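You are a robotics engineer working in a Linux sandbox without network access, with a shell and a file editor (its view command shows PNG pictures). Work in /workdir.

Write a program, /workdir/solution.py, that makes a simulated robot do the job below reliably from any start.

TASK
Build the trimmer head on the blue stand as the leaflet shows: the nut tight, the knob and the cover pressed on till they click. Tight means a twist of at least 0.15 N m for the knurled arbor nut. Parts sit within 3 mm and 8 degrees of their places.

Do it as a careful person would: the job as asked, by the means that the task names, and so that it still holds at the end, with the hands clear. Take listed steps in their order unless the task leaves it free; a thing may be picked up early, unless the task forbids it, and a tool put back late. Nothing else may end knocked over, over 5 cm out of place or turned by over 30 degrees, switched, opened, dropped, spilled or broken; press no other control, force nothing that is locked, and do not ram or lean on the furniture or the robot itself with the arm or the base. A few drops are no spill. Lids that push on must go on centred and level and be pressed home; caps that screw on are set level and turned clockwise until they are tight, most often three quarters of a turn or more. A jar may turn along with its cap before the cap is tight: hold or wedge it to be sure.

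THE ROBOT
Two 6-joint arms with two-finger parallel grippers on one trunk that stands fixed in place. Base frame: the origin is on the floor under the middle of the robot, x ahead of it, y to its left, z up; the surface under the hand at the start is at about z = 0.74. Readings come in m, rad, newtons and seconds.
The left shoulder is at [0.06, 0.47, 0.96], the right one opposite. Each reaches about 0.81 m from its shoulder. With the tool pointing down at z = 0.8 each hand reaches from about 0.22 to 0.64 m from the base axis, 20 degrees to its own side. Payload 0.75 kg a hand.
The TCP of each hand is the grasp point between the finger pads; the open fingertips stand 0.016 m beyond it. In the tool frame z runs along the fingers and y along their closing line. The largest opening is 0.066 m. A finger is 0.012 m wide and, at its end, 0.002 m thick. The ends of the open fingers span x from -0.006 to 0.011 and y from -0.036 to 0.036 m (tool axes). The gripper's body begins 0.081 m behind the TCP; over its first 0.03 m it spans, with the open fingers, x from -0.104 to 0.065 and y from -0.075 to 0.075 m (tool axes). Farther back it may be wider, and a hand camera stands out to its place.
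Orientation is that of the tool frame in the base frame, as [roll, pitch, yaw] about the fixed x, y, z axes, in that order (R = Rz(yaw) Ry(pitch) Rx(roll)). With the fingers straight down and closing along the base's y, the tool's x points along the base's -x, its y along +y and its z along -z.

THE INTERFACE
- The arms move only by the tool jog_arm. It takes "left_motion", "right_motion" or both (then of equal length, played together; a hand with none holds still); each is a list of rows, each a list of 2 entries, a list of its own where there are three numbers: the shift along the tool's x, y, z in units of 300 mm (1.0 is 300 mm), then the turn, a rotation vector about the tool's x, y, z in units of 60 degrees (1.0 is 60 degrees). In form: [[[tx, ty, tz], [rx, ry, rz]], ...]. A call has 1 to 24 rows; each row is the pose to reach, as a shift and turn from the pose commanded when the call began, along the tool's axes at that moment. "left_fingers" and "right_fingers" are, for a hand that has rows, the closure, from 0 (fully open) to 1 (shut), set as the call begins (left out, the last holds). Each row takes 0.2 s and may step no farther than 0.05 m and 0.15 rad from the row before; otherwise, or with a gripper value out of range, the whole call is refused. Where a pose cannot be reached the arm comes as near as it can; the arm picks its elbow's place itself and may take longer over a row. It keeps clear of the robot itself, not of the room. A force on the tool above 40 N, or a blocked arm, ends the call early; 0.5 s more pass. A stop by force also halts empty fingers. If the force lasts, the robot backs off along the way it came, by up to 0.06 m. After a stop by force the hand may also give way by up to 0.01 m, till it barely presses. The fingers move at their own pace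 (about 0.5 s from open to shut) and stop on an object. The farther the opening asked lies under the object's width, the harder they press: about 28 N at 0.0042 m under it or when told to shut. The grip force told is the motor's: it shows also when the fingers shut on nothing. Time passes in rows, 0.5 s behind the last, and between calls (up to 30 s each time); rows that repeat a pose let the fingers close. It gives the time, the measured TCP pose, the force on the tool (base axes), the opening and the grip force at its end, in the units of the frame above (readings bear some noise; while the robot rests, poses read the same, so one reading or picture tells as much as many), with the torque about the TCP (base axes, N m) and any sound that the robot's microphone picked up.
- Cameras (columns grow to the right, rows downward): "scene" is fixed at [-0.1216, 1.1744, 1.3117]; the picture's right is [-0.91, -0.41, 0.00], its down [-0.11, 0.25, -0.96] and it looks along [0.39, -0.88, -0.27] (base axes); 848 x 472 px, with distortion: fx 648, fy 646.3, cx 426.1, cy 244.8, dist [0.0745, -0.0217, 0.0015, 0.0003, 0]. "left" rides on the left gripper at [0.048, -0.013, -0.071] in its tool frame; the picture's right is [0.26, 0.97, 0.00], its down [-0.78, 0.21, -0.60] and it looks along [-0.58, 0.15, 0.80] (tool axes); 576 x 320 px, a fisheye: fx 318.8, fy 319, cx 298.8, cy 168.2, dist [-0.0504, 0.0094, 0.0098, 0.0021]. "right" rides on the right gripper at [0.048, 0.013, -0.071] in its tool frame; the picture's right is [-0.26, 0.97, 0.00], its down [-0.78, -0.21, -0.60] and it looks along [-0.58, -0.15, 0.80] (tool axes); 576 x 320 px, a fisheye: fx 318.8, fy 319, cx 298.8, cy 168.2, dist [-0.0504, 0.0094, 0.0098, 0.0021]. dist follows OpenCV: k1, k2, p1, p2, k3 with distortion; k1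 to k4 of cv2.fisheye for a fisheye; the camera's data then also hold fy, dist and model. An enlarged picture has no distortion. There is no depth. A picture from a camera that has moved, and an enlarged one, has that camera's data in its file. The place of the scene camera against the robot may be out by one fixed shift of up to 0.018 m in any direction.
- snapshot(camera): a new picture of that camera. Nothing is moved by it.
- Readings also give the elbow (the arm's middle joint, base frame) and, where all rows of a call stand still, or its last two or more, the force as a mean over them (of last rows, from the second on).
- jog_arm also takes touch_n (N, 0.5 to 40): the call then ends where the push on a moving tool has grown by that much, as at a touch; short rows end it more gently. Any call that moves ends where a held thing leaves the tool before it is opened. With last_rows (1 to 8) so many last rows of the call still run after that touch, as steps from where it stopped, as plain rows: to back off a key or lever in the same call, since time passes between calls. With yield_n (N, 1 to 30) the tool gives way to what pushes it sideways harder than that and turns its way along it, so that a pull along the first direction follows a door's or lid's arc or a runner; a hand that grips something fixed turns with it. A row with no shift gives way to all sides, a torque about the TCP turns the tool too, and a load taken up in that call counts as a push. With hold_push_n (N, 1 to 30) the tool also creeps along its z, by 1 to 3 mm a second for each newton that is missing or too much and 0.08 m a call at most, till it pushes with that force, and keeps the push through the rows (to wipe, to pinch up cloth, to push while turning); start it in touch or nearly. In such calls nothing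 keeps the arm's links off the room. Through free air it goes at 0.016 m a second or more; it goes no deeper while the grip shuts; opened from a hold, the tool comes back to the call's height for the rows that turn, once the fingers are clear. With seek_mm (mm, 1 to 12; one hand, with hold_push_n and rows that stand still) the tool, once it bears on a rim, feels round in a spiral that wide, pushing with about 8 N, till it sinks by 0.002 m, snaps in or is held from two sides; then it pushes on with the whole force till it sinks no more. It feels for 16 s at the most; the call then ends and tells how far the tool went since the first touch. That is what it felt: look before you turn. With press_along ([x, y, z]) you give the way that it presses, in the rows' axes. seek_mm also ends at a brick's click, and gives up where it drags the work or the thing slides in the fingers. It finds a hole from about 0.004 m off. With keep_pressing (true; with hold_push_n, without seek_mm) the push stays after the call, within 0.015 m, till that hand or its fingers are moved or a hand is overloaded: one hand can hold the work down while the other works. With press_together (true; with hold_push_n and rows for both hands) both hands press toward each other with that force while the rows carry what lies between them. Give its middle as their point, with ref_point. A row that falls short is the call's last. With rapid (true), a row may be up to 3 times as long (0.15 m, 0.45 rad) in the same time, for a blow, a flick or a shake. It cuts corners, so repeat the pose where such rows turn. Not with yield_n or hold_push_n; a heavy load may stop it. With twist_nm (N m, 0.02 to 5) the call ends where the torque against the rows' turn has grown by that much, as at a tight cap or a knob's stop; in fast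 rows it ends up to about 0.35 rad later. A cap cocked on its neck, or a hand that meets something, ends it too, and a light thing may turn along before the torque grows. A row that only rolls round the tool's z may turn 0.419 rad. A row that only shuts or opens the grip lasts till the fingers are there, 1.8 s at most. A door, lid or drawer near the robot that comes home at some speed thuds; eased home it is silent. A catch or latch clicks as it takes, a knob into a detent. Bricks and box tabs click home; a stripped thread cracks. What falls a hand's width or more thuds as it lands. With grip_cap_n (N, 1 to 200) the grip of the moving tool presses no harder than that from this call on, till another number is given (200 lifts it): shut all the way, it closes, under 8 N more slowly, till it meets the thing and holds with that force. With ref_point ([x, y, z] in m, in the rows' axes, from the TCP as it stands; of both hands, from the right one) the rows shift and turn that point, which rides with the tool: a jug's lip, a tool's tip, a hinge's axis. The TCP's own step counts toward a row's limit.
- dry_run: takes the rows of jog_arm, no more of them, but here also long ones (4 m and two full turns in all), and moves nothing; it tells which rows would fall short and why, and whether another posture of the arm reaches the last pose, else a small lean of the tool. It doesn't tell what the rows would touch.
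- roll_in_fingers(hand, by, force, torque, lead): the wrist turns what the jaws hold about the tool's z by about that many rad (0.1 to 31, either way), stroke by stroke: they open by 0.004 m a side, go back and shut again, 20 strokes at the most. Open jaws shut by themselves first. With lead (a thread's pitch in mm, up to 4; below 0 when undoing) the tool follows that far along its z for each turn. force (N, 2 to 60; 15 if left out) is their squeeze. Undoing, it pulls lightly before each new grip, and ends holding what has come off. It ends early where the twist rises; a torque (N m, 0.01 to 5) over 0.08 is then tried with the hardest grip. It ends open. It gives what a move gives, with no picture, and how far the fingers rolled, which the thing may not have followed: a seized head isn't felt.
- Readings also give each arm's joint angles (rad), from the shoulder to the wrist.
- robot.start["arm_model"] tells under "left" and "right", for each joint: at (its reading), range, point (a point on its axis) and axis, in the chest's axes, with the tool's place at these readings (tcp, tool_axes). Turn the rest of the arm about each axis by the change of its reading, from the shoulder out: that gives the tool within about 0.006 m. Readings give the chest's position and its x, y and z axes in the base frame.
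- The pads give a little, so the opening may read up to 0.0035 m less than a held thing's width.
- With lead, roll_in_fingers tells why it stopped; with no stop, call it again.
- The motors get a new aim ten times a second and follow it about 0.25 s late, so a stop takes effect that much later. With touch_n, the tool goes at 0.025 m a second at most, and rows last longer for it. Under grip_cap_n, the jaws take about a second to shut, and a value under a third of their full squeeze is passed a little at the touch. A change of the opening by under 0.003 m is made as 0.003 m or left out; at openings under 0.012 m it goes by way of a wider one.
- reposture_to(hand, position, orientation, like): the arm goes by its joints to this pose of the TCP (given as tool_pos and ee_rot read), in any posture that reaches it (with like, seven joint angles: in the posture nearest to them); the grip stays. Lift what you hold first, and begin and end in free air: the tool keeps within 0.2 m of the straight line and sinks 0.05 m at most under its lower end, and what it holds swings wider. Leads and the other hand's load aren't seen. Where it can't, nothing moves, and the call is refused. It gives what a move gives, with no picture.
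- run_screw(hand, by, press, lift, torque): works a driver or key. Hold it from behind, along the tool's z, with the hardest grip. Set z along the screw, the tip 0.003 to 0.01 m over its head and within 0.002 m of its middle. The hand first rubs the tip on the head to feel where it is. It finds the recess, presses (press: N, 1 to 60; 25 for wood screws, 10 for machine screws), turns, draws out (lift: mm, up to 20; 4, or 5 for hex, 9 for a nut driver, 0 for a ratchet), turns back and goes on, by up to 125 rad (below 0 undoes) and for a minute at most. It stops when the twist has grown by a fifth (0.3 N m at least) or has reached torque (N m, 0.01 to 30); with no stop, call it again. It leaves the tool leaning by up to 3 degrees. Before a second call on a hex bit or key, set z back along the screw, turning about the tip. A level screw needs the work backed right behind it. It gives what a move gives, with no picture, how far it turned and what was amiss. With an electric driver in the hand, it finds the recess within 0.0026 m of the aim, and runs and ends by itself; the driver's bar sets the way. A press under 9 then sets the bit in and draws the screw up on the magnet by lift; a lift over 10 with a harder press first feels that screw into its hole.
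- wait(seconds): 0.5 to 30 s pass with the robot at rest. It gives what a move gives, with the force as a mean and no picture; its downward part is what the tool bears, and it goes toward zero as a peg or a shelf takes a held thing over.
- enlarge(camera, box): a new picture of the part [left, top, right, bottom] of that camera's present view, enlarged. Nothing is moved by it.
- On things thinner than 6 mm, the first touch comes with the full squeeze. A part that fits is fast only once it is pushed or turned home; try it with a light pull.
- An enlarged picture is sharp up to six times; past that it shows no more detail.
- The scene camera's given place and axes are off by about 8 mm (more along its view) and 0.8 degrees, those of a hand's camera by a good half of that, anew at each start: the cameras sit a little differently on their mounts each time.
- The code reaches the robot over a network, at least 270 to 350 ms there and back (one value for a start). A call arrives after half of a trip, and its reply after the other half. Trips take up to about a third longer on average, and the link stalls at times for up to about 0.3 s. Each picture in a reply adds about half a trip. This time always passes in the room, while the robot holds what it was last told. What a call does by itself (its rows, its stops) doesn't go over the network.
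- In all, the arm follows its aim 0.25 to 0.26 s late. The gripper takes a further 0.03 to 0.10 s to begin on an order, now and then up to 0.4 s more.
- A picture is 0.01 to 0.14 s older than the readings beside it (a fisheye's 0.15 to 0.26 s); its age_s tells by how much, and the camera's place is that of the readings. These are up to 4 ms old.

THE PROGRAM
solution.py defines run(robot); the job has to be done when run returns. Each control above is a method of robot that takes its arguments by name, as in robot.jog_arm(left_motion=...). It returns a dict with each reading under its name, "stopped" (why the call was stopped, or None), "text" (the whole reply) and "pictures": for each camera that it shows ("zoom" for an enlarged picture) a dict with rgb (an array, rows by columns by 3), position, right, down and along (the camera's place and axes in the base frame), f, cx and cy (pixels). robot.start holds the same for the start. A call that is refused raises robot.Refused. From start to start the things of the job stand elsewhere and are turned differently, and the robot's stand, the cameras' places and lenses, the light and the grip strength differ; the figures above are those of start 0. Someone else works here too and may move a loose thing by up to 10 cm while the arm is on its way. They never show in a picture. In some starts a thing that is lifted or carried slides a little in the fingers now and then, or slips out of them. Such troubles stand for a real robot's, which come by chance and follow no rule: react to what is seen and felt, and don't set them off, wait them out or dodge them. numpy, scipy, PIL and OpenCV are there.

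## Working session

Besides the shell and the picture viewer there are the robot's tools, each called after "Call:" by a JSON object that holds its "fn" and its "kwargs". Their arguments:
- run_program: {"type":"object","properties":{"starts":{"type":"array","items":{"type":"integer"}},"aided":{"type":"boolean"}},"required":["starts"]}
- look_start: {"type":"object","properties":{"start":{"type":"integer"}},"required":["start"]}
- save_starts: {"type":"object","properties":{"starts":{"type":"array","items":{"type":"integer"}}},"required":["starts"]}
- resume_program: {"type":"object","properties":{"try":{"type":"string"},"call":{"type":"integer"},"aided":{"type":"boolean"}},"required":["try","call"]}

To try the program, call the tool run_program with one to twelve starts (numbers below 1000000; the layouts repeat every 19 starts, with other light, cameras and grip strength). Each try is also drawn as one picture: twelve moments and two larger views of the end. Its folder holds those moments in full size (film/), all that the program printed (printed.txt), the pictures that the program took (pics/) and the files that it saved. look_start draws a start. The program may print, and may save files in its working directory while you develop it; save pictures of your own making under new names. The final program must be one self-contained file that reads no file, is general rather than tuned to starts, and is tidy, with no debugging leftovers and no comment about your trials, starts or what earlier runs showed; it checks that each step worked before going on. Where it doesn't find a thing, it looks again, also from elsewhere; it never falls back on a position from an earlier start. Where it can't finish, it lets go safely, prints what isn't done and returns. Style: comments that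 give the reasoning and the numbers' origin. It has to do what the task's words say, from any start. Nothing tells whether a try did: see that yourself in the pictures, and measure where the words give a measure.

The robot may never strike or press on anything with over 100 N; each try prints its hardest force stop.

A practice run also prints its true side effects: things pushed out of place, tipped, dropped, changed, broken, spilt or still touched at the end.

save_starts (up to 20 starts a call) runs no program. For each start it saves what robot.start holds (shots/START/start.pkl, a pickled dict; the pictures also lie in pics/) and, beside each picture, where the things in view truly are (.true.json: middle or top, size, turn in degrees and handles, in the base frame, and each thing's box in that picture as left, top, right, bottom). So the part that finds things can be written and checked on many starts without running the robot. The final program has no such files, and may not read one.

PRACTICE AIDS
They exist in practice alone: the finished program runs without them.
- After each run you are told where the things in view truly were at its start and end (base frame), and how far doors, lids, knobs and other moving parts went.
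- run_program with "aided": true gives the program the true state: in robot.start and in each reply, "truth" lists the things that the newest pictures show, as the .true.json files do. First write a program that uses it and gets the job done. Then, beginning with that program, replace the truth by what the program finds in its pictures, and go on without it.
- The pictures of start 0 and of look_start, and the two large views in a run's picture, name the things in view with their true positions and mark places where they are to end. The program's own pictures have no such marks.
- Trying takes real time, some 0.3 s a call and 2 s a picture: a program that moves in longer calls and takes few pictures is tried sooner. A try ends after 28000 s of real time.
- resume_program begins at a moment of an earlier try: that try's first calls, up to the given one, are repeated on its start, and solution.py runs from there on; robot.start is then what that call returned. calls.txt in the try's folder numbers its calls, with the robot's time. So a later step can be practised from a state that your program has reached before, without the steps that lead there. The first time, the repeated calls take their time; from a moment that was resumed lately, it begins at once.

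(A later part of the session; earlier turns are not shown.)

```bash
cd /workdir && cat src/15_parts* src/50_terrain* dev/log.py build.sh lg.sh ed.py
```

```text
# The sizes below were measured by fitting the models to pictures taken from many sides.

def stand_shape():
    s = Shape("stand", "blue", 2.5, fold=2)
    for r, z in (65.7, 2), (65.7, 14), (63.7, 16), (20.75, 16), (20.75, 29.4), (20.3, 30):
        s.ring(r, z)
    s.walls = [(20.75, 16, 29.4)]
    s.spacing = 1.2
    s.ring(3.95, 51.45)
    for x, y, z in (11, 5.95, 30), (11, 5.95, 33.4), (9.95, 4.95, 34.4):     # the key
        s.rectangle(x, y, z)
    s.tubes = [(0, 65.7, 0, 14), (0, 63.7, 0, 16), (0, 20.75, 0, 29.4), (0, 20.3, 0, 30),
               (0, 5, 0, 50.4), (0, 3.95, 0, 51.45)]
    s.boxes = [((-11, -5.95, 0), (11, 5.95, 33.4)), ((-9.95, -4.95, 0), (9.95, 4.95, 34.4))]
    return s


def housing_shape():
    """A cup with the key's hole in its floor and a slot at either end of its x."""
    s = Shape("housing", "grey", 2.2, fold=2)
    for r, z in (47.8, 42), (44.9, 42), (47.75, 0), (43.8, 5):
        s.ring(r, z, keep=lambda a: np.abs(np.sin(a)) > 0.3)
    s.spacing = 1.3
    for z in 0, 5:
        s.rectangle(11.4, 6.43, z)
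    for x in -47.3, -43.35, 43.35, 47.3:
        s.path((x, 6.35, 39), (x, 6.35, 12.9), (x, -6.35, 12.9), (x, -6.35, 39))
    s.tubes = [(0, 47.75, 0, 5), (44.9, 47.75, 0, 42), (43.8, 47.75, 0, 40.5)]
    s.cuts = [((-11.4, -6.43, -5), (11.4, 6.43, 6)), ((-60, -6.35, 12.9), (60, 6.35, 60))]
    return s


def washer_shape():
    s = Shape("washer", "grey", 1.0, rests=(UPRIGHT, UPSIDE_DOWN))
    s.either_end = True
    for r, z in (15.9, 3), (15.9, 0), (5.4, 3), (5.4, 0.65):
        s.ring(r, z)
    s.tubes = [(5.4, 15.9, 0.6, 3), (6, 15.9, 0, 3)]
    return s


def nut_shape():
    s = Shape("nut", "brass", 0.9, rests=(UPRIGHT, UPSIDE_DOWN, *ON_X))
    s.either_end = True
    for r, z in (9.87, 16), (10.16, 1.05), (5.26, 16), (5.26, 1.05):
        s.ring(r, z)
    s.walls = [(10.16, 1, 15)]
    s.tubes = [(5.26, 10.16, 1, 15), (5.26, 9.87, 1, 16), (6.3, 9.2, 0, 16)]
    return s


def eyelet_shape():
    """An H in section; its two faces look along x, and its grooves widen at the bottom."""
    s = Shape("eyelet", "brass", 0.9, fold=2, rests=(UPRIGHT, UPSIDE_DOWN, *ON_X, *ON_Y))
    a = np.arange(20) * np.pi / 10
    for i in 1, -1:
        s.path((i * 5, -9, 20), (i * 5, 9, 20))
        s.path((-2.45, i * 6, 20), (2.45, i * 6, 20))
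        s.path((i * 5, -9, 0), (i * 5, 9, 0), (i * 3.3, 9, 0), (i * 3.3, -9, 0), (i * 5, -9, 0))
        for j in 1, -1:
            s.path((i * 5, j * 9, 0), (i * 5, j * 9, 20), (i * 2.45, j * 9, 20), (i * 2.45, j * 6, 20))
            s.path((i * 2.45, j * 9, 20), (i * 2.45, j * 9, 1.5))
        for r in 2.4, 4.8:      # the boss on the face and the dark hole in it
            s.add(np.c_[0 * a + i * 5.65, r * np.cos(a), 10 + r * np.sin(a)],
                  np.c_[0 * a, -np.sin(a), np.cos(a)])
    s.rectangle(2.45, 5.2, 0)
    s.boxes = [((-5, -9, 0), (-3.3, 9, 20)), ((3.3, -9, 0), (5, 9, 20)),
               ((-5, -9, 1.5), (-2.45, 9, 20)), ((2.45, -9, 1.5), (5, 9, 20)),
               ((-5, -6, 1.5), (5, 6, 20)), ((-2.45, -5.2, 0), (2.45, 5.2, 20))]
    return s


class Spring(Shape):
    """Six turns of wire, closer at the ends. Its edges are the wire's two outlines."""

    RADIUS, WIRE = 12.35, 0.95
    TURNS, HEIGHTS = [0, 1, 5, 6], [1.05, 3.2, 24.8, 26.95]

    def __init__(self):
        super().__init__("spring", "wire", 3, fold=1, rests=(UPRIGHT, UPSIDE_DOWN, *ON_X))
        self.either_end = True
        self.sure = 0.33    # the shiny wire mirrors what is behind it, so fewer edges show
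        t = (np.arange(150) + 0.5) / 25
        a = 2 * np.pi * t
        wire = np.c_[self.RADIUS * np.cos(a), self.RADIUS * np.sin(a), np.interp(t, self.TURNS, self.HEIGHTS)]
        self.add(wire, [unit(d) for d in np.gradient(wire, axis=0)])
        self.tubes = [(self.RADIUS - self.WIRE, self.RADIUS + self.WIRE, 0, 28)]

    def edges(self, eye):
        aside = np.cross(self.tangents, eye - self.points)
        aside *= self.WIRE / np.linalg.norm(aside, axis=1, keepdims=True)
        return np.vstack([self.points + aside, self.points - aside]), np.vstack([self.tangents] * 2)

    def hides(self, P, grow):
        near = self.holds(P)
        x, y, z = P[near].T
        turns = (np.arctan2(y, x) / (2 * np.pi) % 1)[:, None] + np.arange(6)
        rise = np.abs(z[:, None] - np.interp(turns, self.TURNS, self.HEIGHTS)).min(1)
        near[near] = np.hypot(np.hypot(x, y) - self.RADIUS, rise) < self.WIRE + grow / 3
        return near


def spool_shape():
    s = Shape("spool", "black", 2)
    for r, z in (37.8, 0.2), (37.8, 3), (37.8, 18.1), (37.8, 21), (18.85, 21), (18.85, 41.5):
        s.ring(r, z)
    s.walls = [(18.85, 21, 41.5)]
    s.spacing = 1.3
    for r, z in (7.86, 41.5), (7.86, 48.35), (6.46, 50):      # the peg
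        s.ring(r, z)
    s.tubes = [(0, 37.8, 0, 3), (0, 33, 0, 21), (0, 37.8, 18.1, 21), (0, 18.85, 0, 41.5),
               (0, 7.86, 0, 48.35), (0, 6.46, 0, 50)]
    return s


def knob_shape():
    s = Shape("knob", "purple", 1.5)
    s.ring(16.76, 20.7)
    s.ring(19.73, 0.9)
    s.walls, s.brows = [(19.73, 1, 15.7)], [(19.73, 15.7)]
    s.tubes = [(0, 19.73, 0.9, 15.7), (0, 16.76, 0, 20.7)]
    return s


def cover_shape():
    s = Shape("cover", "purple", 2)
    for r, z in (48.8, 8.4), (48.8, 10), (26.35, 10), (26.35, 24), (21.3, 24), (21.3, 8.4):
        s.ring(r, z)
    s.walls = [(26.35, 10, 24)]
    s.tubes = [(21.3, 48.8, 8.4, 10), (21.3, 26.35, 8.4, 24), (41, 43.5, 0, 9)]
    return s


def slab(name, x, y, z):
    s = Shape(name, None, 1, fold=2)
    s.boxes = [((-x / 2, -y / 2, 0), (x / 2, y / 2, z))]
    return s


STAND, HOUSING, WASHER, NUT = stand_shape(), housing_shape(), washer_shape(), nut_shape()
EYELET, SPRING, SPOOL, KNOB, COVER = eyelet_shape(), Spring(), spool_shape(), knob_shape(), cover_shape()
# The parts lie on and round two green boards; the washer lies across a batten on one of them.
BOARD_TOP = TABLE + 9 * MM
BATTEN = slab("batten", 10, 44, 8)
LANE = slab("lane", 170, 170, 12)       # room that is kept free round the stand


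class Head(Shape):
    """The stand with the parts that sit on it: (shape, pose on the stand) pairs."""

    def __init__(self, members):
        super().__init__("stand", "blue", 1, fold=2)
        self.members = members
        self.radius = STAND.radius
        self.skin = np.vstack([apply(T, shape.skin) for shape, T in members])
        self.height = self.skin[:, 2].max()

    def place(self, shape):
        return next(T for member, T in self.members if member is shape)

    def edges(self, eye):
        points, tangents = [], []
        for shape, T in self.members:
            if shape in (STAND, HOUSING, COVER):    # the others are small or sit loosely
                P, D = shape.edges(apply(inv(T), eye * MM) / MM)
                points.append(apply(T, P * MM) / MM)
                tangents.append(D @ T[:3, :3].T)
        return np.vstack(points), np.vstack(tangents)

    def hides(self, P, grow):
        near = (np.hypot(P[..., 0], P[..., 1]) < self.radius / MM + 1) & (P[..., 2] < self.height / MM + 1)
        Q = P[near] * MM
        near[near] = np.any([shape.hides(apply(inv(T), Q) / MM, grow) for shape, T in self.members], 0)
        return near


class Fingers(Shape):
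    """Both fingers at an opening (m), in the frame of their tips: two hollow wedges."""

    def __init__(self, opening):
        super().__init__("fingers", "black", 1.3, fold=1)
        self.half = opening / MM / 2
        self.height, self.extent = 0, 0.12
        for side in (-1, 1):
            def corner(x, z, out=0.0):
                return x, side * (self.half + out - 0.097 * z), z
            self.path(corner(-22.65, -51), corner(-5.05, 0), corner(5.05, 0), corner(14.25, -46))
            self.path(corner(-12.61, -51), corner(-1.08, -17.78), corner(4.62, -46))
            self.path(corner(5.05, 0, 1.65), corner(14.53, -46, 16.95))

    @staticmethod
    def section(back):
        """A wedge's bounds in x, and in y outward from the pad, so far behind its tip."""
        return -5.05 - 0.345 * back, 5.05 + 0.2 * back, 0.097 * back, 1.65 + 0.38 * back

    @cached_property
    def skin(self):
        back = np.r_[0:60:2.5, 60:100:8]
        far, near, inner, outer = self.section(back)
        near = near + np.interp(back, [42, 55, 75, 100], [0, 15, 12, 0])       # the knuckle
        lines = [(x, y) for x in (far, near) for y in (inner, outer)] + [(0 * back, outer)]
        return np.vstack([np.c_[x, side * (self.half + y), -back] for side in (-1, 1) for x, y in lines]) * MM

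    @cached_property
    def lumps(self):
        _, y, z = self.skin.T
        return [self.skin[(side * y > 0) & half] for side in (-1, 1) for half in (z > -0.043, z < -0.042)]

    def holds(self, P, grow=0.0):
        x, y, back = P[..., 0], np.abs(P[..., 1]) - self.half, -P[..., 2]
        far, near, inner, outer = self.section(back)
        wedge = (x > far - grow) & (x < near + grow)
        knuckle = np.hypot(x - 16, back - 60) < 15 + grow
        return (back > -grow) & (back < 100) & (wedge | knuckle) & (y > inner - grow) & (y < outer + grow)


# ------------------------------------------------------------------------ free space

def hand_body():
    """Points on the gripper's body, its camera and the wrist, from the fingertips. The first
    two blocks are the body's given bounds."""
    blocks = [(-107, 62, 75, 98), (-107, 62, 75, 130), (30, 62, 30, 80), (-45, 45, 45, 217)]
    return MM * np.array([(x, y, -back) for far, near, side, back in blocks
                          for x in np.linspace(far, near, (near - far) // 20 + 2)
                          for y in np.linspace(-side, side, side // 10 + 2)])


HAND_BODY = hand_body()


class Terrain:
    """A map, in cells of 1 mm, of the heights that the hand has to stay above.

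    The hand comes and goes plumb, so what is clear at the bottom is clear all the way."""

    CORNER, SIZE = np.array([0.0, -0.85]), (950, 1700)

    def __init__(self, things, outline):
        z = np.full(self.SIZE, TABLE, np.float32)
        for shape, T in things:
            points = apply(T, shape.skin)
            np.maximum.at(z, self.cells(points), points[:, 2].astype(np.float32))
        self.outline = outline
        # The leaflet (0.27 m high, leaning back by 20 degrees) and the baskets stand at least
        # 25 mm beyond the work's outline, never on the robot's side of it.
        beyond = self.distances(np.vstack([outline, [(0, -0.7, 0), (0, 0.7, 0)]]))
        z = np.maximum(z, TABLE + np.clip((beyond - 0.025) / 0.35, 0, 0.27))
        z[:195] = np.maximum(z[:195], 0.84)     # the robot's own platform
        self.maps = {0: z}

    def heights(self, points, margin):
        """The greatest height within a margin (mm) of each point."""
        if margin not in self.maps:
            self.maps[margin] = cv2.dilate(self.maps[0], disc(margin))
        return self.maps[margin][self.cells(points)]

    def cells(self, points):
        cells = ((points[..., :2] - self.CORNER) / MM + 0.5).astype(np.int32)
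        return tuple(np.clip(cells[..., k], 0, self.SIZE[k] - 1) for k in range(2))

    def distances(self, points):
        """A map of the distance to the points' convex hull."""
        outside = np.ones(self.SIZE, np.uint8)
        cv2.fillConvexPoly(outside, cv2.convexHull(np.column_stack(self.cells(points)[::-1])), 0)
        return cv2.distanceTransform(outside, cv2.DIST_L2, 5) * np.float32(MM)

    @cached_property
    def outside(self):
        """A map of the distance from the work's outline."""
        return self.distances(self.outline)

    def room(self, poses, points, margin):
        """At each pose, the least height of these points of the hand over the map."""
        rooms = []
        for first in range(0, len(poses), 500):
            T = poses[first:first + 500]
            P = points @ T[:, :3, :3].transpose(0, 2, 1) + T[:, None, :3, 3]
            rooms.append((P[..., 2] - self.heights(P, margin)).min(1))
        return np.concatenate(rooms + [[]])

    def cost(self, poses, opening):
        """Infinite where the hand would touch something, 1 where a finger comes within 5 mm."""
        fingers = Fingers(opening).skin
        cost = np.where(self.room(poses, HAND_BODY, 5) < 2 * MM, np.inf, 0)
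        for margin, worse in (5, 1), (1, np.inf):
            test = np.flatnonzero(cost == (worse > 1))
            cost[test[self.room(poses[test], fingers, margin) < 0]] = worse
        return cost

    def spots(self, radius, arms):
        """Level free places for a part, those that both arms reach best first."""
        points = np.mgrid[0.24:0.8:0.01, -0.6:0.6:0.01, 0:1].reshape(3, -1).T
        # The table is sure to go on for 0.1 m round the work's outline.
        points = points[self.outside[self.cells(points)] < 0.05]
        round_it = np.array([share * (radius + 0.01) * flat(a) for share in np.linspace(0, 1, 6)
                             for a in np.arange(0, 2 * np.pi, 0.2)])
        heights = self.heights(points[:, None] + round_it, 5)
        points[:, 2] = heights[:, 0]
        points = points[(np.ptp(heights, axis=1) < MM) & (points[:, 2] < BOARD_TOP + MM)]
        spots = []
        for point in points[np.argsort(np.max([arm.distance(points) for arm in arms], 0))]:
            if all(norm(point - other) > 0.03 + 0.002 * len(spots) for other in spots):
                spots.append(point)
        return spots[:18]


# ---- dev logging
import time as _t, traceback as _tb, pickle as _pk
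np.set_printoptions(precision=1,suppress=True,linewidth=200)
class _S: n=0; t=0; truth={}; view=None; k=0; f=None; fits=[]; job=None; pic=0; line=''; text=''
def _log(*a): print(f'[{_S.n} {_S.t:.0f}]',*a,file=_S.f,flush=True)
def _say(s): _S.line+=' '+s; _log('##',s)
def _mm(d): return np.r_[d[:3]*1e3,d[3:]/DEG]
class _Spy:
    def __init__(s,robot): s.r=robot; s.upd(robot.start)
    def upd(s,r):
        _S.t=r.get('time_s',_S.t); seen={}
        for t in r.get('truth') or []: seen.setdefault(t['name'].split()[-1],[]).append(t)
        _S.truth.update(seen)
    def __getattr__(s,n):
        f=getattr(s.r,n)
        if n in('start','Refused'): return f
        def g(*a,**k):
            r=f(*a,**k); _S.n+=1; s.upd(r)
            x=[l for l in r['text'].split('\n') if l.startswith('heard')]
            if r['stopped'] or x: _log('  STOP/HEARD',r['stopped'],x)
            return r
        return g
def _err(shape,T):
    ts=_S.truth.get(shape.name)
    if not ts or T is None: return ''
    m=STAND.middle(T) if shape.name=='stand' else shape.middle(T)
    t=min(ts,key=lambda t:norm(m-t['centre'])); return f"err {(m-t['centre'])*1e3} tilt {between(T[:3,2],UP)/DEG:.0f}/{t['tilt']} yaw {heading(T[:,0])/DEG:.0f}/{t['yaw']:.0f}"
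def _overlay(tag,shape,T,sc):
    v=_S.view; im=v.rgb[:,:,::-1].copy(); P,D=seen_edges(v,shape,T,sc)
    if len(P):
        uv,n=outline(v,T,P,D); o,c=v.crossings(uv,n,3); ok=(c*np.exp(-.5*(o/1.3)**2)).max(1)>.4
        for p,k in zip(uv,ok): cv2.circle(im,tuple(np.round(p*8).astype(int)),12,(0,255,0) if k else (0,0,255),-1,cv2.LINE_AA,3)
    for c,w in(((0,0,0),4),((0,255,255),2)): cv2.putText(im,f'{_S.n} {tag}',(4,26),0,.9,c,w,cv2.LINE_AA)
    cv2.imwrite(f'o_{_S.n:04d}.jpg',im,[1,85])
    _pk.dump(dict(eye=v.eye,f=v.f,c=v.centre,T=T,name=shape.name,pic=_S.pic,sc=[(getattr(s,'half',s.name),t) for s,t in sc]),open(f'o_{_S.n:04d}.pkl','wb'))
def _wrap(cls,name,pre=None,post=None):
    f=getattr(cls,name)
    def g(*a,**k):
        st=pre(*a,**k) if pre else None; r=None
        try: r=f(*a,**k); return r
        finally:
            if post: post(st,r,*a,**k)
    setattr(cls,name,g)
_search=search
def search(view,shape,guesses,radius,spreads,screens=(),tries=4):
    f=_search(view,shape,guesses,radius,spreads,screens,tries); _S.fits.append((shape,f,screens)); return f
def _flush():
    if _S.view is not None and _S.fits:
        sh,f,sc=max([x for x in _S.fits if x[0] is _S.fits[0][0]],key=lambda x:x[1].score)
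        _overlay(f'{sh.name} {f.score:.2f}',sh,f.T,sc)
    s=' '.join(f'{x[0].name[:3]}{x[1].score:.2f}/{x[1].count}' for x in _S.fits); _S.fits=[]; return s
def _looked(st,r,*a,**k): _S.view=r; _S.pic+=1
def _prelook(*a,**k):
    s=_flush()
    if s: _log('  fits',s)
_wrap(Arm,'look',_prelook,_looked)
def _gl(st,r,*a): _S.pic+=1; _log('  glance pic',_S.pic)
_wrap(Arm,'glance',_prelook,_gl)
_cal=calibrate
def calibrate(s,f):
    m=_cal(s,f); _log('  calib',_flush(),m*1e3); return m
_wrap(Bench,'see',lambda s,a,t,r:t.T,lambda T,r,s,a,t,rad:_log('  see',a.side[0],_flush(),'d',_mm(gap(T,t.T)) if t.T is not None else 'LOST',_err(t.shape,t.T)))
_wrap(Bench,'examine',None,lambda T,r,s,t,p:_log('  examine',p*1e3,_flush(),'NO' if t.T is None else _err(t.shape,t.T) or 'yes'))
_wrap(Bench,'see_member',lambda s,a,sh:s.head.shape.place(sh),lambda T,r,s,a,sh:_log('  member',_flush(),'d',_mm(gap(T,s.head.shape.place(sh)))))
_wrap(Bench,'see_held',lambda s,a:a.hold,lambda T,r,s,a:_log('  held',_flush(),'d',_mm(gap(T,a.hold)),'w %.1f'%(a.width*1e3),_err(a.load.shape,a.tips()@a.hold) if a.load else ''))
def _d(arm,T): q,st,_=arm.postures(T[None]); return f'{arm.side[0]}{between(-T[:3,2],UP)/DEG:.0f}/{st[0]*100:.0f}'
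_wrap(Job,'pick',lambda s,p,a,g,T:_say(f'{p.shape.name[:3]}:{_d(a,T)}'+{.018:'F',.02:'E'}.get(round(g.width,4),'')))
_wrap(Job,'insert',lambda s,a,p:_say('>'+_d(a,p@inv(a.hold))[1:]))
_wrap(Job,'set_down',lambda s,a,p:_say('_'+_d(a,p@inv(a.hold))[1:]))
_wrap(Job,'tighten',lambda s,n,l:_say(f'T{l*1e3:.1f}'))
_wrap(Job,'shove',lambda s,a,T,o,h,way:_say(f'shove{_d(a,T)}{(way[:2]*1e3).astype(int)}'),lambda st,r,s,*a:_log('  dragged',s.dragged*1e3))
def _mounted(st,r,s,p):
    if r:
        T=s.head.shape.members[-1][1]; _log('MOUNTED',p.shape.name,T[:3,3]*1e3,'tilt %.1f yaw %.1f'%(between(T[:3,2],UP)/DEG,heading(T[:,0])/DEG)); _S.line+='+'
_wrap(Job,'mount',None,_mounted)
_wrap(Bench,'survey',None,lambda st,r,s:_log('  boards',[(np.array(b.boxes[0][1][:2])*2,T[:2,3]*1e3,round(heading(T[:,0])/DEG)) for b,T in s.boards],[(t['centre'],t['yaw']) for t in _S.truth.get('board',[])]))
def _sunk(st,r,a,T,p,depth,sway,turns): _S.text+=' |%s F%.0f'%((apply(a.tips(),p)-apply(T,p))*1e3,a.force[2])+'*'*(turns>1)
_wrap(Arm,'sink',None,_sunk)
def _low(st,r,a,*x,**k): _log('  lower',_S.text); _S.text=''
_wrap(Arm,'lower',None,_low)
_wrap(Arm,'travel',None,lambda st,r,a,T,t:_log('  travel',a.side[0],T[:3,3]*1e3,'miss',_mm(gap(T,a.tips()))[:3],'drift',(a.drift*1e3).round()))
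_wrap(Arm,'grip',None,lambda st,r,a,o,**k:o==0 and _log('  grip %.1f'%(a.width*1e3),a.ff,a.force))
_wrap(Arm,'roll',None,lambda st,r,a,an,ax,*x,**k:_log('  roll %.1f q %.2f'%(an,a.q[5]*a.mirror),r,(a.tips()[:3,3]-ax)*1e3,'M',(a.moment*100).round(),'w %.1f'%(a.width*1e3)))
def _stk(st,r,a,p,an,tw):
    if _S.truth: a.robot.snapshot(camera=a.side); _S.pic+=1; _log('  stroke',tw,r,[(_S.truth[k][0]['yaw'],_S.truth[k][0]['centre'][2]) for k in('nut','housing','stand')])
_wrap(Arm,'stroke',None,_stk)
_wrap(Arm,'read',None,lambda st,r,a,rep:setattr(a,'ff',rep[a.side+'_finger_force']))
_V=[0]
def _von(*a,**k): _V[0]=1
def _voff(*a,**k): _V[0]=0
_wrap(Arm,'press',_von,_voff); _wrap(Arm,'drag',_von,_voff)
_wrap(Arm,'play',None,lambda st,r,a,*x,**k:_V[0] and _log('    tips',a.tips()[:3,3]*1e3,'F',a.force,'w %.1f'%(a.width*1e3)))
def _tinit(s,m): Exception.__init__(s,m); _say(f'!{_S.n} {m.split(":")[-1][4:44]}!')
Trouble.__init__=_tinit
_run=run
def run(robot):
    _S.f=open('log.txt','w'); c=_t.process_time()
    try: _run(_Spy(robot))
    except Exception: print(''.join(_tb.format_exc().splitlines(True)[-7:])); _log(_tb.format_exc())
    print(_S.line,f'T={_S.t:.0f} n={_S.n} cpu={_t.process_time()-c:.0f}')
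#!/bin/bash
# build.sh [dev main] : concatenates the sources into solution.py
cd /workdir; cat src/*.py "$@" > solution.py; python3 -c "import ast;ast.parse(open('solution.py').read())"
#!/bin/bash
# lg.sh run start from to [exclude regex]
awk -F'[][ ]' -v a=$3 -v b=$4 '$2>=a && $2<=b' runs/$1_start$2/log.txt | grep -v -E "${5:-travel}" | sed 's/  */ /g; s/\[ /[/g; s/ \]/]/g' | cut -c1-520
def sub(f,a,b,n=1):
    import glob
    f=glob.glob('/workdir/src/'+f+'*')[0]
    s=open(f).read(); assert s.count(a)==n,(f,a,s.count(a)); open(f,'w').write(s.replace(a,b))
```

```bash
cd /workdir && cat src/10_shape* src/20_fit*
```

```text
# ----------------------------------------------------------------------- part models

# How a part can rest on a flat top, as turns from upright.
UPRIGHT, UPSIDE_DOWN = np.eye(3), rot([0, np.pi, 0])
ON_X = [rot([0, side * np.pi / 2, 0]) for side in (1, -1)]
ON_Y = [rot([side * np.pi / 2, 0, 0]) for side in (1, -1)]


class Shape:
    """The edges that a part shows in a picture, and the solids that it is made of (mm).
    Its origin is the middle of its underside."""

    def __init__(self, name, colour, spacing, fold=0, rests=(UPRIGHT,)):
        self.name, self.colour, self.rests = name, colour, rests
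        self.spacing = spacing      # between the sampled points of an edge
        self.fold = fold            # how often its look repeats round its z; 0 for always
        self.round = fold < 2       # it may be gripped and seated at any turn
        self.either_end = False     # it may be seated with either end up
        self.sure = 0.5             # true fits score 0.6 to 0.9, chance ones up to 0.4
        self.points = np.zeros((0, 3))
        self.tangents = np.zeros((0, 3))
        self.walls = []             # (r, low z, high z): their outlines depend on the view
        self.brows = []             # rounded rims (r, z), which show only as an outline
        self.tubes = []             # (inner r, outer r, low z, high z)
        self.boxes, self.cuts = [], []

    @cached_property
    def height(self):
        return max([tube[3] for tube in self.tubes] + [hi[2] for _, hi in self.boxes]) * MM

    @cached_property
    def radius(self):
        return max([tube[1] for tube in self.tubes] + [norm(hi[:2]) for _, hi in self.boxes]) * MM

    @cached_property
    def extent(self):
        """The radius of a ball round the middle that holds the part."""
        return float(np.hypot(self.radius, self.height / 2))

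    @cached_property
    def skin(self):
        """Points of the surface, a millimetre apart, in metres."""
        r, h = int(self.radius / MM) + 2, int(self.height / MM) + 3
        grid = np.mgrid[-r:r + 1, -r:r + 1, -1:h].transpose(1, 2, 3, 0).astype(np.float32)
        solid = self.holds(grid, 0.4)
        core = np.all([np.roll(solid, step, axis) for step, axis in product((1, -1), range(3))], 0)
        return grid[solid & ~core] * MM

    @cached_property
    def lumps(self):
        """Sets of points whose convex hulls make up the silhouette."""
        return [self.skin[::11]]

    def middle(self, T):
        return apply(T, UP * self.height / 2)

    def centred(self, R, middle):
        """The pose with this turn and this middle."""
        return pose(R, middle) @ shift(z=-self.height / 2)

    def flipped(self, T):
        return self.centred(T[:3, :3] @ UPSIDE_DOWN, self.middle(T))

    def drop(self, R):
        """How far the lowest point lies under the middle when the part is turned by R."""
        return float(R[2, 2] * self.height / 2 - (self.skin @ R[2]).min())

    def rested(self, T):
        """T set exactly as the part rests on a flat top; None if it is tilted beyond a fit's error."""
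        for rest in self.rests:
            up = T[:3, :3] @ rest[2]
            if self.round and abs(rest[2, 2]) < 0.5:
                up = UP - T[:3, 2] * T[2, 2]
            if between(up, UP) < 4 * DEG:
                return self.centred(swing(up, UP) @ T[:3, :3], self.middle(T))
        return None

    def nearest(self, seat, T):
        """Of the poses that are as good as seat, the one nearest to T."""
        if self.either_end and T[:3, 2] @ seat[:3, 2] < 0:
            seat = self.flipped(seat)
        D = inv(seat) @ T
        turn = np.arctan2(D[1, 0] - D[0, 1], D[0, 0] + D[1, 1])
        return seat @ spin(turn if self.round else turn - wrap(turn, np.pi))

    # --- edges

    def add(self, points, tangents):
        self.points = np.vstack([self.points, points])
        self.tangents = np.vstack([self.tangents, tangents])

    def ring(self, r, z, keep=None):
        n = max(12, int(2 * np.pi * round(r) / self.spacing))
        a = (np.arange(n) + 0.5) * 2 * np.pi / n
        if keep:
            a = a[keep(a)]
        self.add(np.c_[r * np.cos(a), r * np.sin(a), 0 * a + z], np.c_[-np.sin(a), np.cos(a), 0 * a])

    def path(self, *corners):
        for a, b in zip(np.array(corners, float), np.array(corners[1:], float)):
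            n = max(2, int(round(norm(b - a)) / self.spacing))
            self.add(a + np.outer((np.arange(n) + 0.5) / n, b - a), np.tile(unit(b - a), (n, 1)))

    def rectangle(self, x, y, z):
        self.path((x, y, z), (-x, y, z), (-x, -y, z), (x, -y, z), (x, y, z))

    def edges(self, eye):
        """Edge points and their directions for a camera at eye (part frame, mm)."""
        points, tangents = [self.points], [self.tangents]
        for r, z0, z1 in self.walls:
            if norm(eye[:2]) > 1.15 * r:
                n = max(2, int(round(z1 - z0) / self.spacing))
                z = z0 + (np.arange(n) + 0.5) / n * (z1 - z0)
                for side in (-1, 1):
                    a = heading(eye) + side * np.arccos(r / norm(eye[:2]))
                    points.append(r * flat(a) + np.outer(z, UP))
                    tangents.append(np.tile(UP, (n, 1)))
        for r, z in self.brows:
            a = np.arange(0, 2 * np.pi, self.spacing / r)
            a = a[eye[0] * np.cos(a) + eye[1] * np.sin(a) < r]
            points.append(np.c_[r * np.cos(a), r * np.sin(a), 0 * a + z])
            tangents.append(np.c_[-np.sin(a), np.cos(a), 0 * a])
        return np.vstack(points), np.vstack(tangents)

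    # --- solids

    def holds(self, P, grow=0.0):
        """Which points (part frame, mm) lie in the part, grown by so much."""
        r, z = np.hypot(P[..., 0], P[..., 1]), P[..., 2]
        inside = np.zeros(r.shape, bool)
        for r0, r1, z0, z1 in self.tubes:
            inside |= (r >= r0 - grow * (r0 > 0)) & (r < r1 + grow) & (z > z0 - grow) & (z < z1 + grow)
        for lo, hi in self.boxes:
            inside |= in_box(P, lo, hi, grow)
        for lo, hi in self.cuts:
            inside &= ~in_box(P, lo, hi, -grow)
        return inside

    def hides(self, P, grow):
        return self.holds(P, grow)


def in_box(P, lo, hi, grow):
    inside = True
    for k in range(3):
        inside = inside & (P[..., k] > lo[k] - grow) & (P[..., k] < hi[k] + grow)
    return inside


# ---------------------------------------------------------------------- edge fitting

class View:
    """An enlarged (pinhole) picture; eye is the camera's pose: x right, y down, z along."""

    def __init__(self, picture, eye):
        self.rgb = np.ascontiguousarray(picture["rgb"])
        self.f, self.centre = picture["f"], np.array([picture["cx"], picture["cy"]])
        self.eye = eye
        self.size = self.rgb.shape[0]
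        # On a log scale an edge in the shade or on the black spool counts like one in the light.
        self.log = np.log(self.rgb.astype(np.float32) + 25)
        self._slopes = {}

    def project(self, points):
        c = apply(inv(self.eye), points)
        return self.centre + self.f * c[..., :2] / np.maximum(c[..., 2:], 1e-3)

    def shows(self, uv, margin=4):
        return ((uv > margin) & (uv < self.size - 1 - margin)).all(-1)

    def slopes(self, blur):
        """The picture's gradients, and the strength that grain alone gives them."""
        if blur not in self._slopes:
            soft = cv2.GaussianBlur(self.log, (0, 0), blur)
            gx = cv2.Sobel(soft, cv2.CV_32F, 1, 0, scale=1 / 8)
            gy = cv2.Sobel(soft, cv2.CV_32F, 0, 1, scale=1 / 8)
            grain = float(np.median(np.linalg.norm(gx[::4, ::4], axis=2)))
            self._slopes[blur] = gx, gy, grain
        return self._slopes[blur]

    def crossings(self, uv, normals, reach):
        """Up to six edges along each normal: their offsets (px) and how clear they are (0 to 1)."""
        gx, gy, grain = self.slopes(1.0)
        t = np.arange(-reach - 1, reach + 2)
        along = np.c_[-normals[:, 1], normals[:, 0]]
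        sx = sy = 0
        for side in (-2.0, 0.0, 2.0):   # a short stretch of the edge averages the grain out
            at = (uv + side * along)[:, None] + t[None, :, None] * normals[:, None]
            at = at.astype(np.float32)
            sx = sx + cv2.remap(gx, at, None, cv2.INTER_LINEAR) / 3
            sy = sy + cv2.remap(gy, at, None, cv2.INTER_LINEAR) / 3
        nx, ny = normals[:, 0, None, None], normals[:, 1, None, None]
        across = np.linalg.norm(sx * nx + sy * ny, axis=2)
        askew = np.linalg.norm(sy * nx - sx * ny, axis=2)
        a, b, c = across[:, :-2], across[:, 1:-1], across[:, 2:]
        strength = np.where((b >= a) & (b > c), np.maximum(b - 2 * askew[:, 1:-1], 0), 0)
        offset = t[1:-1] + 0.5 * (a - c) / np.minimum(a - 2 * b + c, -1e-9)
        best = np.argsort(-strength, axis=1)[:, :6]
        strength = np.take_along_axis(strength, best, 1)
        level = 0.008 + 1.5 * grain
        return np.take_along_axis(offset, best, 1), strength ** 2 / (strength ** 2 + level ** 2)

    @cached_property
    def maps(self):
        """For 12 directions of an edge's normal, at a quarter size: is such an edge near?"""
        gx, gy, grain = self.slopes(1.5)
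        xx, yy, xy = (gx * gx).sum(2), (gy * gy).sum(2), (gx * gy).sum(2)
        angle, strength = 0.5 * np.arctan2(2 * xy, xx - yy), np.sqrt(xx + yy)
        grid = np.mgrid[:self.size, :self.size][::-1].astype(np.float32)
        step = np.array([np.cos(angle), np.sin(angle)])
        ridge = np.ones(strength.shape, bool)
        for side in (-1, 1):
            ridge &= strength >= cv2.remap(strength, *(grid + side * step), cv2.INTER_LINEAR)
        clear = ridge * strength ** 2 / (strength ** 2 + (0.012 + 2 * grain) ** 2)
        n, maps = self.size // 4, []
        for k in range(12):
            like = np.exp(-0.5 * (wrap(angle - k * np.pi / 12, np.pi) / 0.2) ** 2)
            small = (clear * like)[:4 * n, :4 * n].reshape(n, 4, n, 4).max((1, 3)).astype(np.float32)
            near, far = cv2.dilate(small, np.ones((3, 3))), cv2.dilate(small, np.ones((5, 5)))
            maps.append(np.pad(0.3 * small + 0.4 * near + 0.3 * far, MAP_RIM))
        return maps


MAP_RIM = 60        # cells of padding, which let an outline slide over the picture's border
RAY_STEPS = np.r_[np.arange(0.7, 12, 0.7), np.arange(12, 100, 1.8)]   # mm; no wall is under 2 mm


def seen_edges(view, shape, T, screens=()):
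    """The edge points of shape at T that neither it nor a screen (shape, pose) hides."""
    eye = apply(inv(T), view.eye[:3, 3]) / MM
    P, D = shape.edges(eye)
    keep = view.shows(view.project(apply(T, P * MM)))
    P, D = P[keep], D[keep]
    toward = (eye - P) / np.linalg.norm(eye - P, axis=1, keepdims=True)
    rays = P[:, None] + RAY_STEPS[None, :, None] * toward[:, None]
    # An edge that points at the camera shrinks to a dot.
    hidden = shape.hides(rays, -0.25).any(1) | (np.abs((D * toward).sum(1)) > 0.97)
    P, D, toward = P[~hidden], D[~hidden], toward[~hidden]
    # A ring seen edge-on stacks many points on one line; points within 0.9 mm count once.
    cells = np.round(view.project(apply(T, P * MM)) * norm(eye) / view.f / 0.9)
    keep = np.sort(np.unique(cells @ [1, 1e4], return_index=True)[1])
    P, D, toward = P[keep], D[keep], toward[keep]
    steps = np.r_[RAY_STEPS, np.arange(100, norm(eye), 3)]
    for other, at in screens:
        into = inv(at) @ T
        start, way = apply(into, P * MM) / MM, toward @ into[:3, :3].T
        aside = np.cross(UP * other.height / 2 / MM - start, way)
        hidden = np.linalg.norm(aside, axis=1) < other.extent / MM + 1
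        rays = start[hidden, None] + steps[None, :, None] * way[hidden, None]
        short = steps < np.linalg.norm(eye - P[hidden], axis=1, keepdims=True) - 20
        hidden[hidden] = (other.hides(rays, 0.3) & short).any(1)
        P, D, toward = P[~hidden], D[~hidden], toward[~hidden]
    return P * MM, D


def outline(view, T, P, D):
    uv = view.project(apply(T, P))
    d = view.project(apply(T, P + 1e-4 * D)) - uv
    d /= np.maximum(np.linalg.norm(d, axis=1, keepdims=True), 1e-9)
    return uv, np.c_[-d[:, 1], d[:, 0]]


class Fit:
    """A fitted pose, and how well the picture bears out each visible edge point (0 to 1)."""

    def __init__(self, T, support=()):
        self.T, self.count = T, len(support)
        self.score = float(np.sum(support)) / (self.count + 10)     # a few points prove little
        self.evidence = float(np.sum(support)) - 0.25 * self.count  # what is beyond chance


def firmness(shift_sd, tilt_sd, turn_sd, axis=UP):
    """Information matrix of a pose known to these spreads; turn is about axis."""
    along = np.outer(axis, axis)
    info = np.zeros((6, 6))
    info[:3, :3] = np.eye(3) / np.square(shift_sd)
    info[3:, 3:] = (np.eye(3) - along) / tilt_sd ** 2 + along / turn_sd ** 2
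    return info


def refine(view, shape, T, prior, screens=(), reaches=(14, 7, 4, 3)):
    """Gauss-Newton on the distances between the model's edges and the picture's, which are
    sought within ever fewer pixels."""
    anchor = T
    for reach in reaches:
        P, D = seen_edges(view, shape, T, screens)
        if len(P) < 12:
            return Fit(T)
        uv, normals = outline(view, T, P, D)
        offsets, clear = view.crossings(uv, normals, reach)
        for spread in (reach / 2, reach / 2.6, reach / 3.3):
            W = apply(T, P)
            c = apply(inv(view.eye), W)
            pull = np.c_[normals, -(normals * c[:, :2]).sum(1) / c[:, 2]] * (view.f / c[:, 2:])
            pull = pull @ view.eye[:3, :3].T
            J = np.c_[pull, np.cross(W - T[:3, 3], pull)]
            miss = offsets - ((view.project(W) - uv) * normals).sum(1)[:, None]
            like = clear * np.exp(-0.5 * (miss / spread) ** 2)
            pick = like.argmax(1)[:, None]
            miss, like = np.take_along_axis(miss, pick, 1)[:, 0], np.take_along_axis(like, pick, 1)[:, 0]
            # Neighbouring points share their errors, so each counts as 2.5 spreads unsure.
            w = like / (2.5 * spread) ** 2
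            info = J.T @ (w[:, None] * J)
            T = nudged(T, np.linalg.solve(info + prior, J.T @ (w * miss) + prior @ gap(T, anchor)))
    miss = offsets - ((view.project(apply(T, P)) - uv) * normals).sum(1)[:, None]
    return Fit(T, (clear * np.exp(-0.5 * (miss / 1.3) ** 2)).max(1))


def slide(view, shape, T, radius, screens=()):
    """Shifts the model's outline over the picture by up to radius (m); gives the best
    match and the pose moved there, across the line of sight."""
    P, D = seen_edges(view, shape, T, screens)
    if len(P) < 12:
        return 0.0, T
    step = max(1, len(P) // 250)
    uv, normals = outline(view, T, P[::step], D[::step])
    depth = apply(inv(view.eye), T[:3, 3])[2]
    n = min(int(radius * view.f / depth / 4) + 1, MAP_RIM)
    bins = np.round(np.arctan2(normals[:, 1], normals[:, 0]) / np.pi * 12).astype(int) % 12
    total = np.zeros((2 * n + 1, 2 * n + 1), np.float32)
    for (x, y), k in zip((uv // 4).astype(int) + MAP_RIM - n, bins):
        total += view.maps[k][y:y + 2 * n + 1, x:x + 2 * n + 1]
    y, x = np.unravel_index(total.argmax(), total.shape)
    move = view.eye[:3, :2] @ np.array([x - n, y - n]) * 4 * depth / view.f
    return float(total[y, x]) / (len(uv) + 10), pose(T[:3, :3], T[:3, 3] + move)


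def search(view, shape, guesses, radius, spreads, screens=(), tries=4):
    """The best fit within radius of any guessed pose; spreads are of their distance and tilt."""
    slid = sorted((slide(view, shape, T, radius, screens) for T in guesses), key=lambda s: -s[0])
    fits = [refine(view, shape, T, prior_for(shape, T, *spreads), screens) for _, T in slid[:tries]]
    return max(fits, key=lambda fit: fit.score)


def prior_for(shape, T, shift_sd, turn_sd):
    """The picture tells nothing of a plain round part's turn, so that is pinned."""
    return firmness(shift_sd, turn_sd, 2 * turn_sd if shape.fold else 1e-3, T[:3, 2])


def resting_turns(shape):
    """Turns to every way in which a part may rest on a flat top. Rests that differ only in
    which end is which look so much alike that one of them will do."""
    spins = np.arange(6) * np.pi / 3 if shape is SPRING else [0]
    return [rot(UP * k * np.pi / 12) @ R @ rot(UP * turn) for R in shape.rests[::2] for turn in spins
            for k in range(12 if shape is EYELET or R is not UPRIGHT else 1)]


def leaning_turns(shape):
    """Turns to every tilt in which a part may come to lean on something."""
    step = 22.5 if shape is EYELET else 15 if len(shape.rests) > 1 else 11
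    spins = np.arange(0, 180, step) * DEG if shape is EYELET else [0]
    return [rot(flat(way) * tilt) @ rot(UP * turn)
            for tilt in np.arange(step, 91 if len(shape.rests) > 1 else 34, step) * DEG
            for way in np.arange(0, 2 * np.pi, step * DEG / np.sin(tilt)) for turn in spins]


def identify(view, shape, point, radius, levels, screens):
    """Fits a part of unknown pose that is seen near point and rests at one of these heights."""
    eye = view.eye[:3, 3]
    ray = (point - eye) / (point - eye)[2]

    def best_of(turns):
        guesses = [shape.centred(R, eye + ray * (level + shape.drop(R) - eye[2]))
                   for R, level in product(turns, levels)]
        fit = search(view, shape, guesses, radius, (0.004, 0.1), screens, tries=6)
        if shape is EYELET and end_evidence(view, shape, fit.T, screens) < 0:
            fit = refine(view, shape, shape.flipped(fit.T), firmness(0.002, 0.1, 0.1), screens, (4, 3))
        elif shape.fold and shape is not EYELET:    # its rings are found; now the key, slots or coils
            guesses = [fit.T @ spin(k * np.pi / 18 / shape.fold) for k in range(36)]
            fit = search(view, shape, guesses, 3 * MM, (0.004, 0.1), screens)
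        return fit

    fit = best_of(resting_turns(shape))
    if fit.score < shape.sure + 0.22 and not isinstance(shape, Head):
        leaning = best_of(leaning_turns(shape))
        if leaning.score > fit.score + 0.06:
            return leaning
    return fit


def settled(view, shape, T, levels, screens):
    """A fitted pose, bettered by knowing that a part which seems to lie flat does so, and
    most likely on one of the levels."""
    flat_down = shape.rested(T)
    if flat_down is None:
        return T
    middle = shape.middle(flat_down)
    ray = middle - view.eye[:3, 3]
    miss = min((level + shape.drop(flat_down[:3, :3]) - middle[2] for level in levels), key=abs)
    if abs(miss) < 3 * MM:
        flat_down = shift(*ray * miss / ray[2]) @ flat_down
    return refine(view, shape, flat_down, firmness([0.005, 0.005, MM], 0.003, 0.03), screens, (5, 3)).T


def end_evidence(view, shape, T, screens):
    """Above 0 if the picture shows the part's ends as T has them, below 0 if swapped."""
    as_is, swapped = [refine(view, shape, at, firmness(MM, 0.02, 0.02), screens, (4, 3))
                      for at in (T, shape.flipped(T))]
    return as_is.evidence - swapped.evidence
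```

```bash
cd /workdir && ls runs | tail -5 && grep -E "lower|##" runs/030_start15/log.txt | sed 's/  */ /g; s/\[ /[/g; s/ \]/]/g' | cut -c1-420
```

```text
029_start3
030_start0
030_start15
030_start3
030_start9
[73 179] ## hou:l0/43
[83 201] lower |[0.6 -0.6 20.7] F1 |[-1.9 0.8 16.4] F1 |[0.7 -0.8 12.1] F1 |[1.3 -0.3 7.8] F1 |[-1.4 0.4 2.4] F2 |[-0.7 -0.5 -0.2] F2
[86 205] ## >0/53
[99 235] lower |[-0.7 0.4 28.] F-1 |[-0.1 1.6 23.] F-0 |[-2.1 0.9 18.2] F1 |[-0.7 0.7 15.2] F2 |[-1.8 1. 9.3] F1 |[-1.2 0.7 4.3] F2 |[-0.1 -0.4 1.2] F0 |[-0.2 -0.5 0.3] F3 |[-0.2 -0.9 0.] F4
[107 248] ## was:l0/30
[118 273] lower |[0.5 0.5 14.5] F1 |[-1.7 0.3 11.4] F1 |[0.7 -0.3 9.2] F2 |[-0.4 -0.2 6.8] F2 |[-0.5 -0.2 4.7] F1 |[-0.2 0.2 2.3] F2 |[0.1 -0.5 0.1] F1
[121 277] ## >0/52
[124 286] ## !124 washer slipped out of the fingers!
[135 311] ## nut:l0/43
[141 324] lower |[-0.2 -1.3 21.1] F2 |[0.5 -1.3 20.4] F1
[141 324] ## !141 fingers met something on their way to th!
[144 329] ## nut:l0/43
[155 354] lower |[-0.7 -0. 17.8] F1 |[0.2 -0.9 15.1] F2 |[-1.1 0.3 11.7] F1 |[-0.2 -1. 9.1] F1 |[-1.1 -0.1 5.9] F2 |[-0.7 -0.1 2.4] F1 |[-0.7 -0.6 -0.2] F2
[158 358] ## >1/52
[167 378] lower |[-0.5 1.7 8.4] F-1 |[0.3 -0.1 6.1] F1 |[-0.7 -1.1 4.] F0 |[-0.4 0.7 2.1] F1 |[-0.1 -0.3 1.6] F1
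[173 386] ## T9.0
[183 408] lower |[-0.4 0.7 19.2] F0 |[0.8 -0. 14.5] F1 |[0.3 0.3 11.8] F1 |[-0.8 1.8 6.6] F1 |[-0.8 2.3 2.2] F2 |[0.7 -0.3 -0.7] F2
[270 580] ## eye:l0/42
[283 610] lower |[-0.3 1.2 19.] F-1 |[0.4 -0.8 16.4] F2 |[0.1 -1.1 14.] F1 |[-0.6 -0.5 10.9] F1 |[-0.3 0.4 8.5] F1 |[-0.3 -0.7 6.6] F2 |[0.3 -1.2 4.3] F1 |[-0.2 -0.7 1.8] F2 |[-1.2 0.6 -1.2] F2
[286 614] ## >1/50
[301 646] lower |[0.3 1.1 30.4] F1 |[1. 0.4 26.8] F2 |[-0.3 0.5 22.7] F0 |[-0.2 0.3 16.8] F1 |[-0.1 0.3 10.2] F1 |[0. 0. 4.5] F0 |[0.2 -0. 0.4] F2 |[0.4 0.1 -0.2] F6
[309 658] ## eye:l10/47
[321 686] lower |[-3.3 -0.8 19.8] F-0 |[-3.1 -0.2 18.] F-1 |[-1.8 -1. 15.9] F2 |[-3. 0.2 11.5] F2 |[-2.1 -0.1 8.2] F1 |[-2.3 -0.7 4.9] F1 |[-3.7 0.3 0.8] F2 |[-2.2 -0.3 -1.5] F2
[324 689] ## >12/51
[340 725] lower |[0.2 2.5 32.2] F-0 |[0.2 0.4 32.1] F-0 |[-0.4 1.5 27.7] F1 |[0.1 0.1 24.] F1 |[-0.3 0.1 21.4] F1 |[-0.6 0.1 16.1] F2 |[-0.4 0.2 10.1] F2 |[-0.2 0.2 5.3] F2 |[-0.2 0.2 1.9] F-2 |[-0.1 0.1 -0.7] F3 |[0.7 -0.5 -0.6] F6
[350 747] ## spr:r10/44
[364 779] lower |[-0.8 -1.2 23.8] F1 |[0. -0.1 22.5] F1 |[0.7 0.9 21.2] F1 |[-0.4 -0.9 18.4] F3 |[-0.4 -1.5 15.] F1 |[0.4 -0.3 12.4] F1 |[-0.4 -1. 7.2] F2 |[-0.2 -1.2 4.2] F1 |[-0.5 -0.1 1.9] F2 |[-0.7 -0.6 -0.] F1
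[367 782] ## >9/55
[383 821] lower |[0.2 -0.5 20.9] F2 |[-0.8 -0.4 19.1] F2 |[-1.5 -0.8 17.5] F1 |[-0.7 -0.1 15.7] F1 |[-0.4 -0.5 14.2] F2 |[0.1 0.5 13.7] F2 |[-0. -0.9 10.4] F0* |[-0.7 -0.4 8.2] F0 |[-0.4 -0.5 6.3] F2 |[-0.4 -0.3 4.4] F0 |[-0.6 0. 1.9] F-0 |[-0.3 -0.4 1.1] F2
[391 833] ## spo:r20/51
[401 855] lower |[-0.9 -1.2 29.7] F-0 |[-0.9 0.4 27.8] F2 |[-1.3 -1.1 23.9] F1 |[-0.8 0. 21.6] F2 |[-1.9 -1.4 18.2] F2 |[-0.7 -0. 17.4] F1
[401 855] ## !401 fingers met something on their way to th!
[404 859] ## spo:r20/53
[414 882] lower |[-1.2 -1.2 22.8] F2 |[-1.6 -0.8 17.7] F1 |[-1.7 -0.7 12.1] F1 |[-2.5 -1.2 4.7] F1 |[-1.4 -1. 1.5] F2 |[-1.2 -0.3 -0.5] F1
[417 886] ## >21/51
[434 931] lower |[0.1 -0.7 34.4] F-0 |[0.6 -0.1 30.4] F1 |[0.7 0.6 27.6] F1 |[0. -1.5 23.6] F0 |[-0.1 0.1 18.3] F0 |[0.7 -1.1 13.2] F2 |[-1.8 -2.5 5.8] F0 |[1.4 0.5 4.8] F3 |[0.5 0.8 4.6] F5 |[0.8 0.3 2.1] F3* |[0.3 0.8 1.8] F5 |[0.2 -0.3 -0.8] F1* |[1.2 0.5 -1.1] F3
[442 944] ## kno:r20/31
[448 958] lower |[1.6 -0.3 23.4] F1 |[1.2 0.9 22.8] F2
[448 958] ## !448 fingers met something on their way to th!
[451 964] ## kno:r20/38
[466 1002] lower |[0.1 0.7 19.3] F2 |[0.8 0.5 17.4] F1 |[0.7 0.2 15.1] F1 |[1.2 0.9 13.9] F2 |[0.4 0.1 11.7] F3 |[1.5 0.3 9.4] F2 |[1.1 0.4 6.1] F1 |[0.7 1.5 4.3] F0 |[1.4 1.3 2.9] F2 |[1.7 0.7 1.9] F2 |[0.8 1.4 1.4] F2
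[469 1005] ## >20/52
[480 1032] lower |[-0.5 0.7 12.9] F-0 |[0.5 0.2 9.6] F1 |[-1.2 -1.7 4.4] F1 |[-0.4 -0. 3.7] F0 |[-0.6 -0.5 -0.4] F2* |[0. 0.4 -0.] F3
[492 1052] ## cov:r20/40
[504 1081] lower |[-0.1 -0.9 17.3] F3 |[0.1 -1.6 15.] F2 |[-0.8 -0.5 12.7] F3 |[-0.6 -0.2 10.5] F2 |[-0.4 -1.5 7.6] F2 |[0.3 -0.6 6.] F1 |[0.8 -0.8 3.3] F2 |[0.5 0.4 1.7] F2 |[-1.5 -0.9 -1.4] F2
[507 1085] ## >22/51
[524 1122] lower |[-1.7 -1.9 31.3] F1 |[-0.5 1.2 29.1] F1 |[-1. -0.4 26.3] F1 |[-0.8 -0.1 24.] F1 |[0. 0.2 19.8] F1 |[-0.5 0.3 14.5] F1 |[0.5 0.1 9.] F1 |[-0.8 -1.5 4.2] F0 |[-0.5 -0.8 1.] F1 |[-0. -0.1 0.2] F3
```

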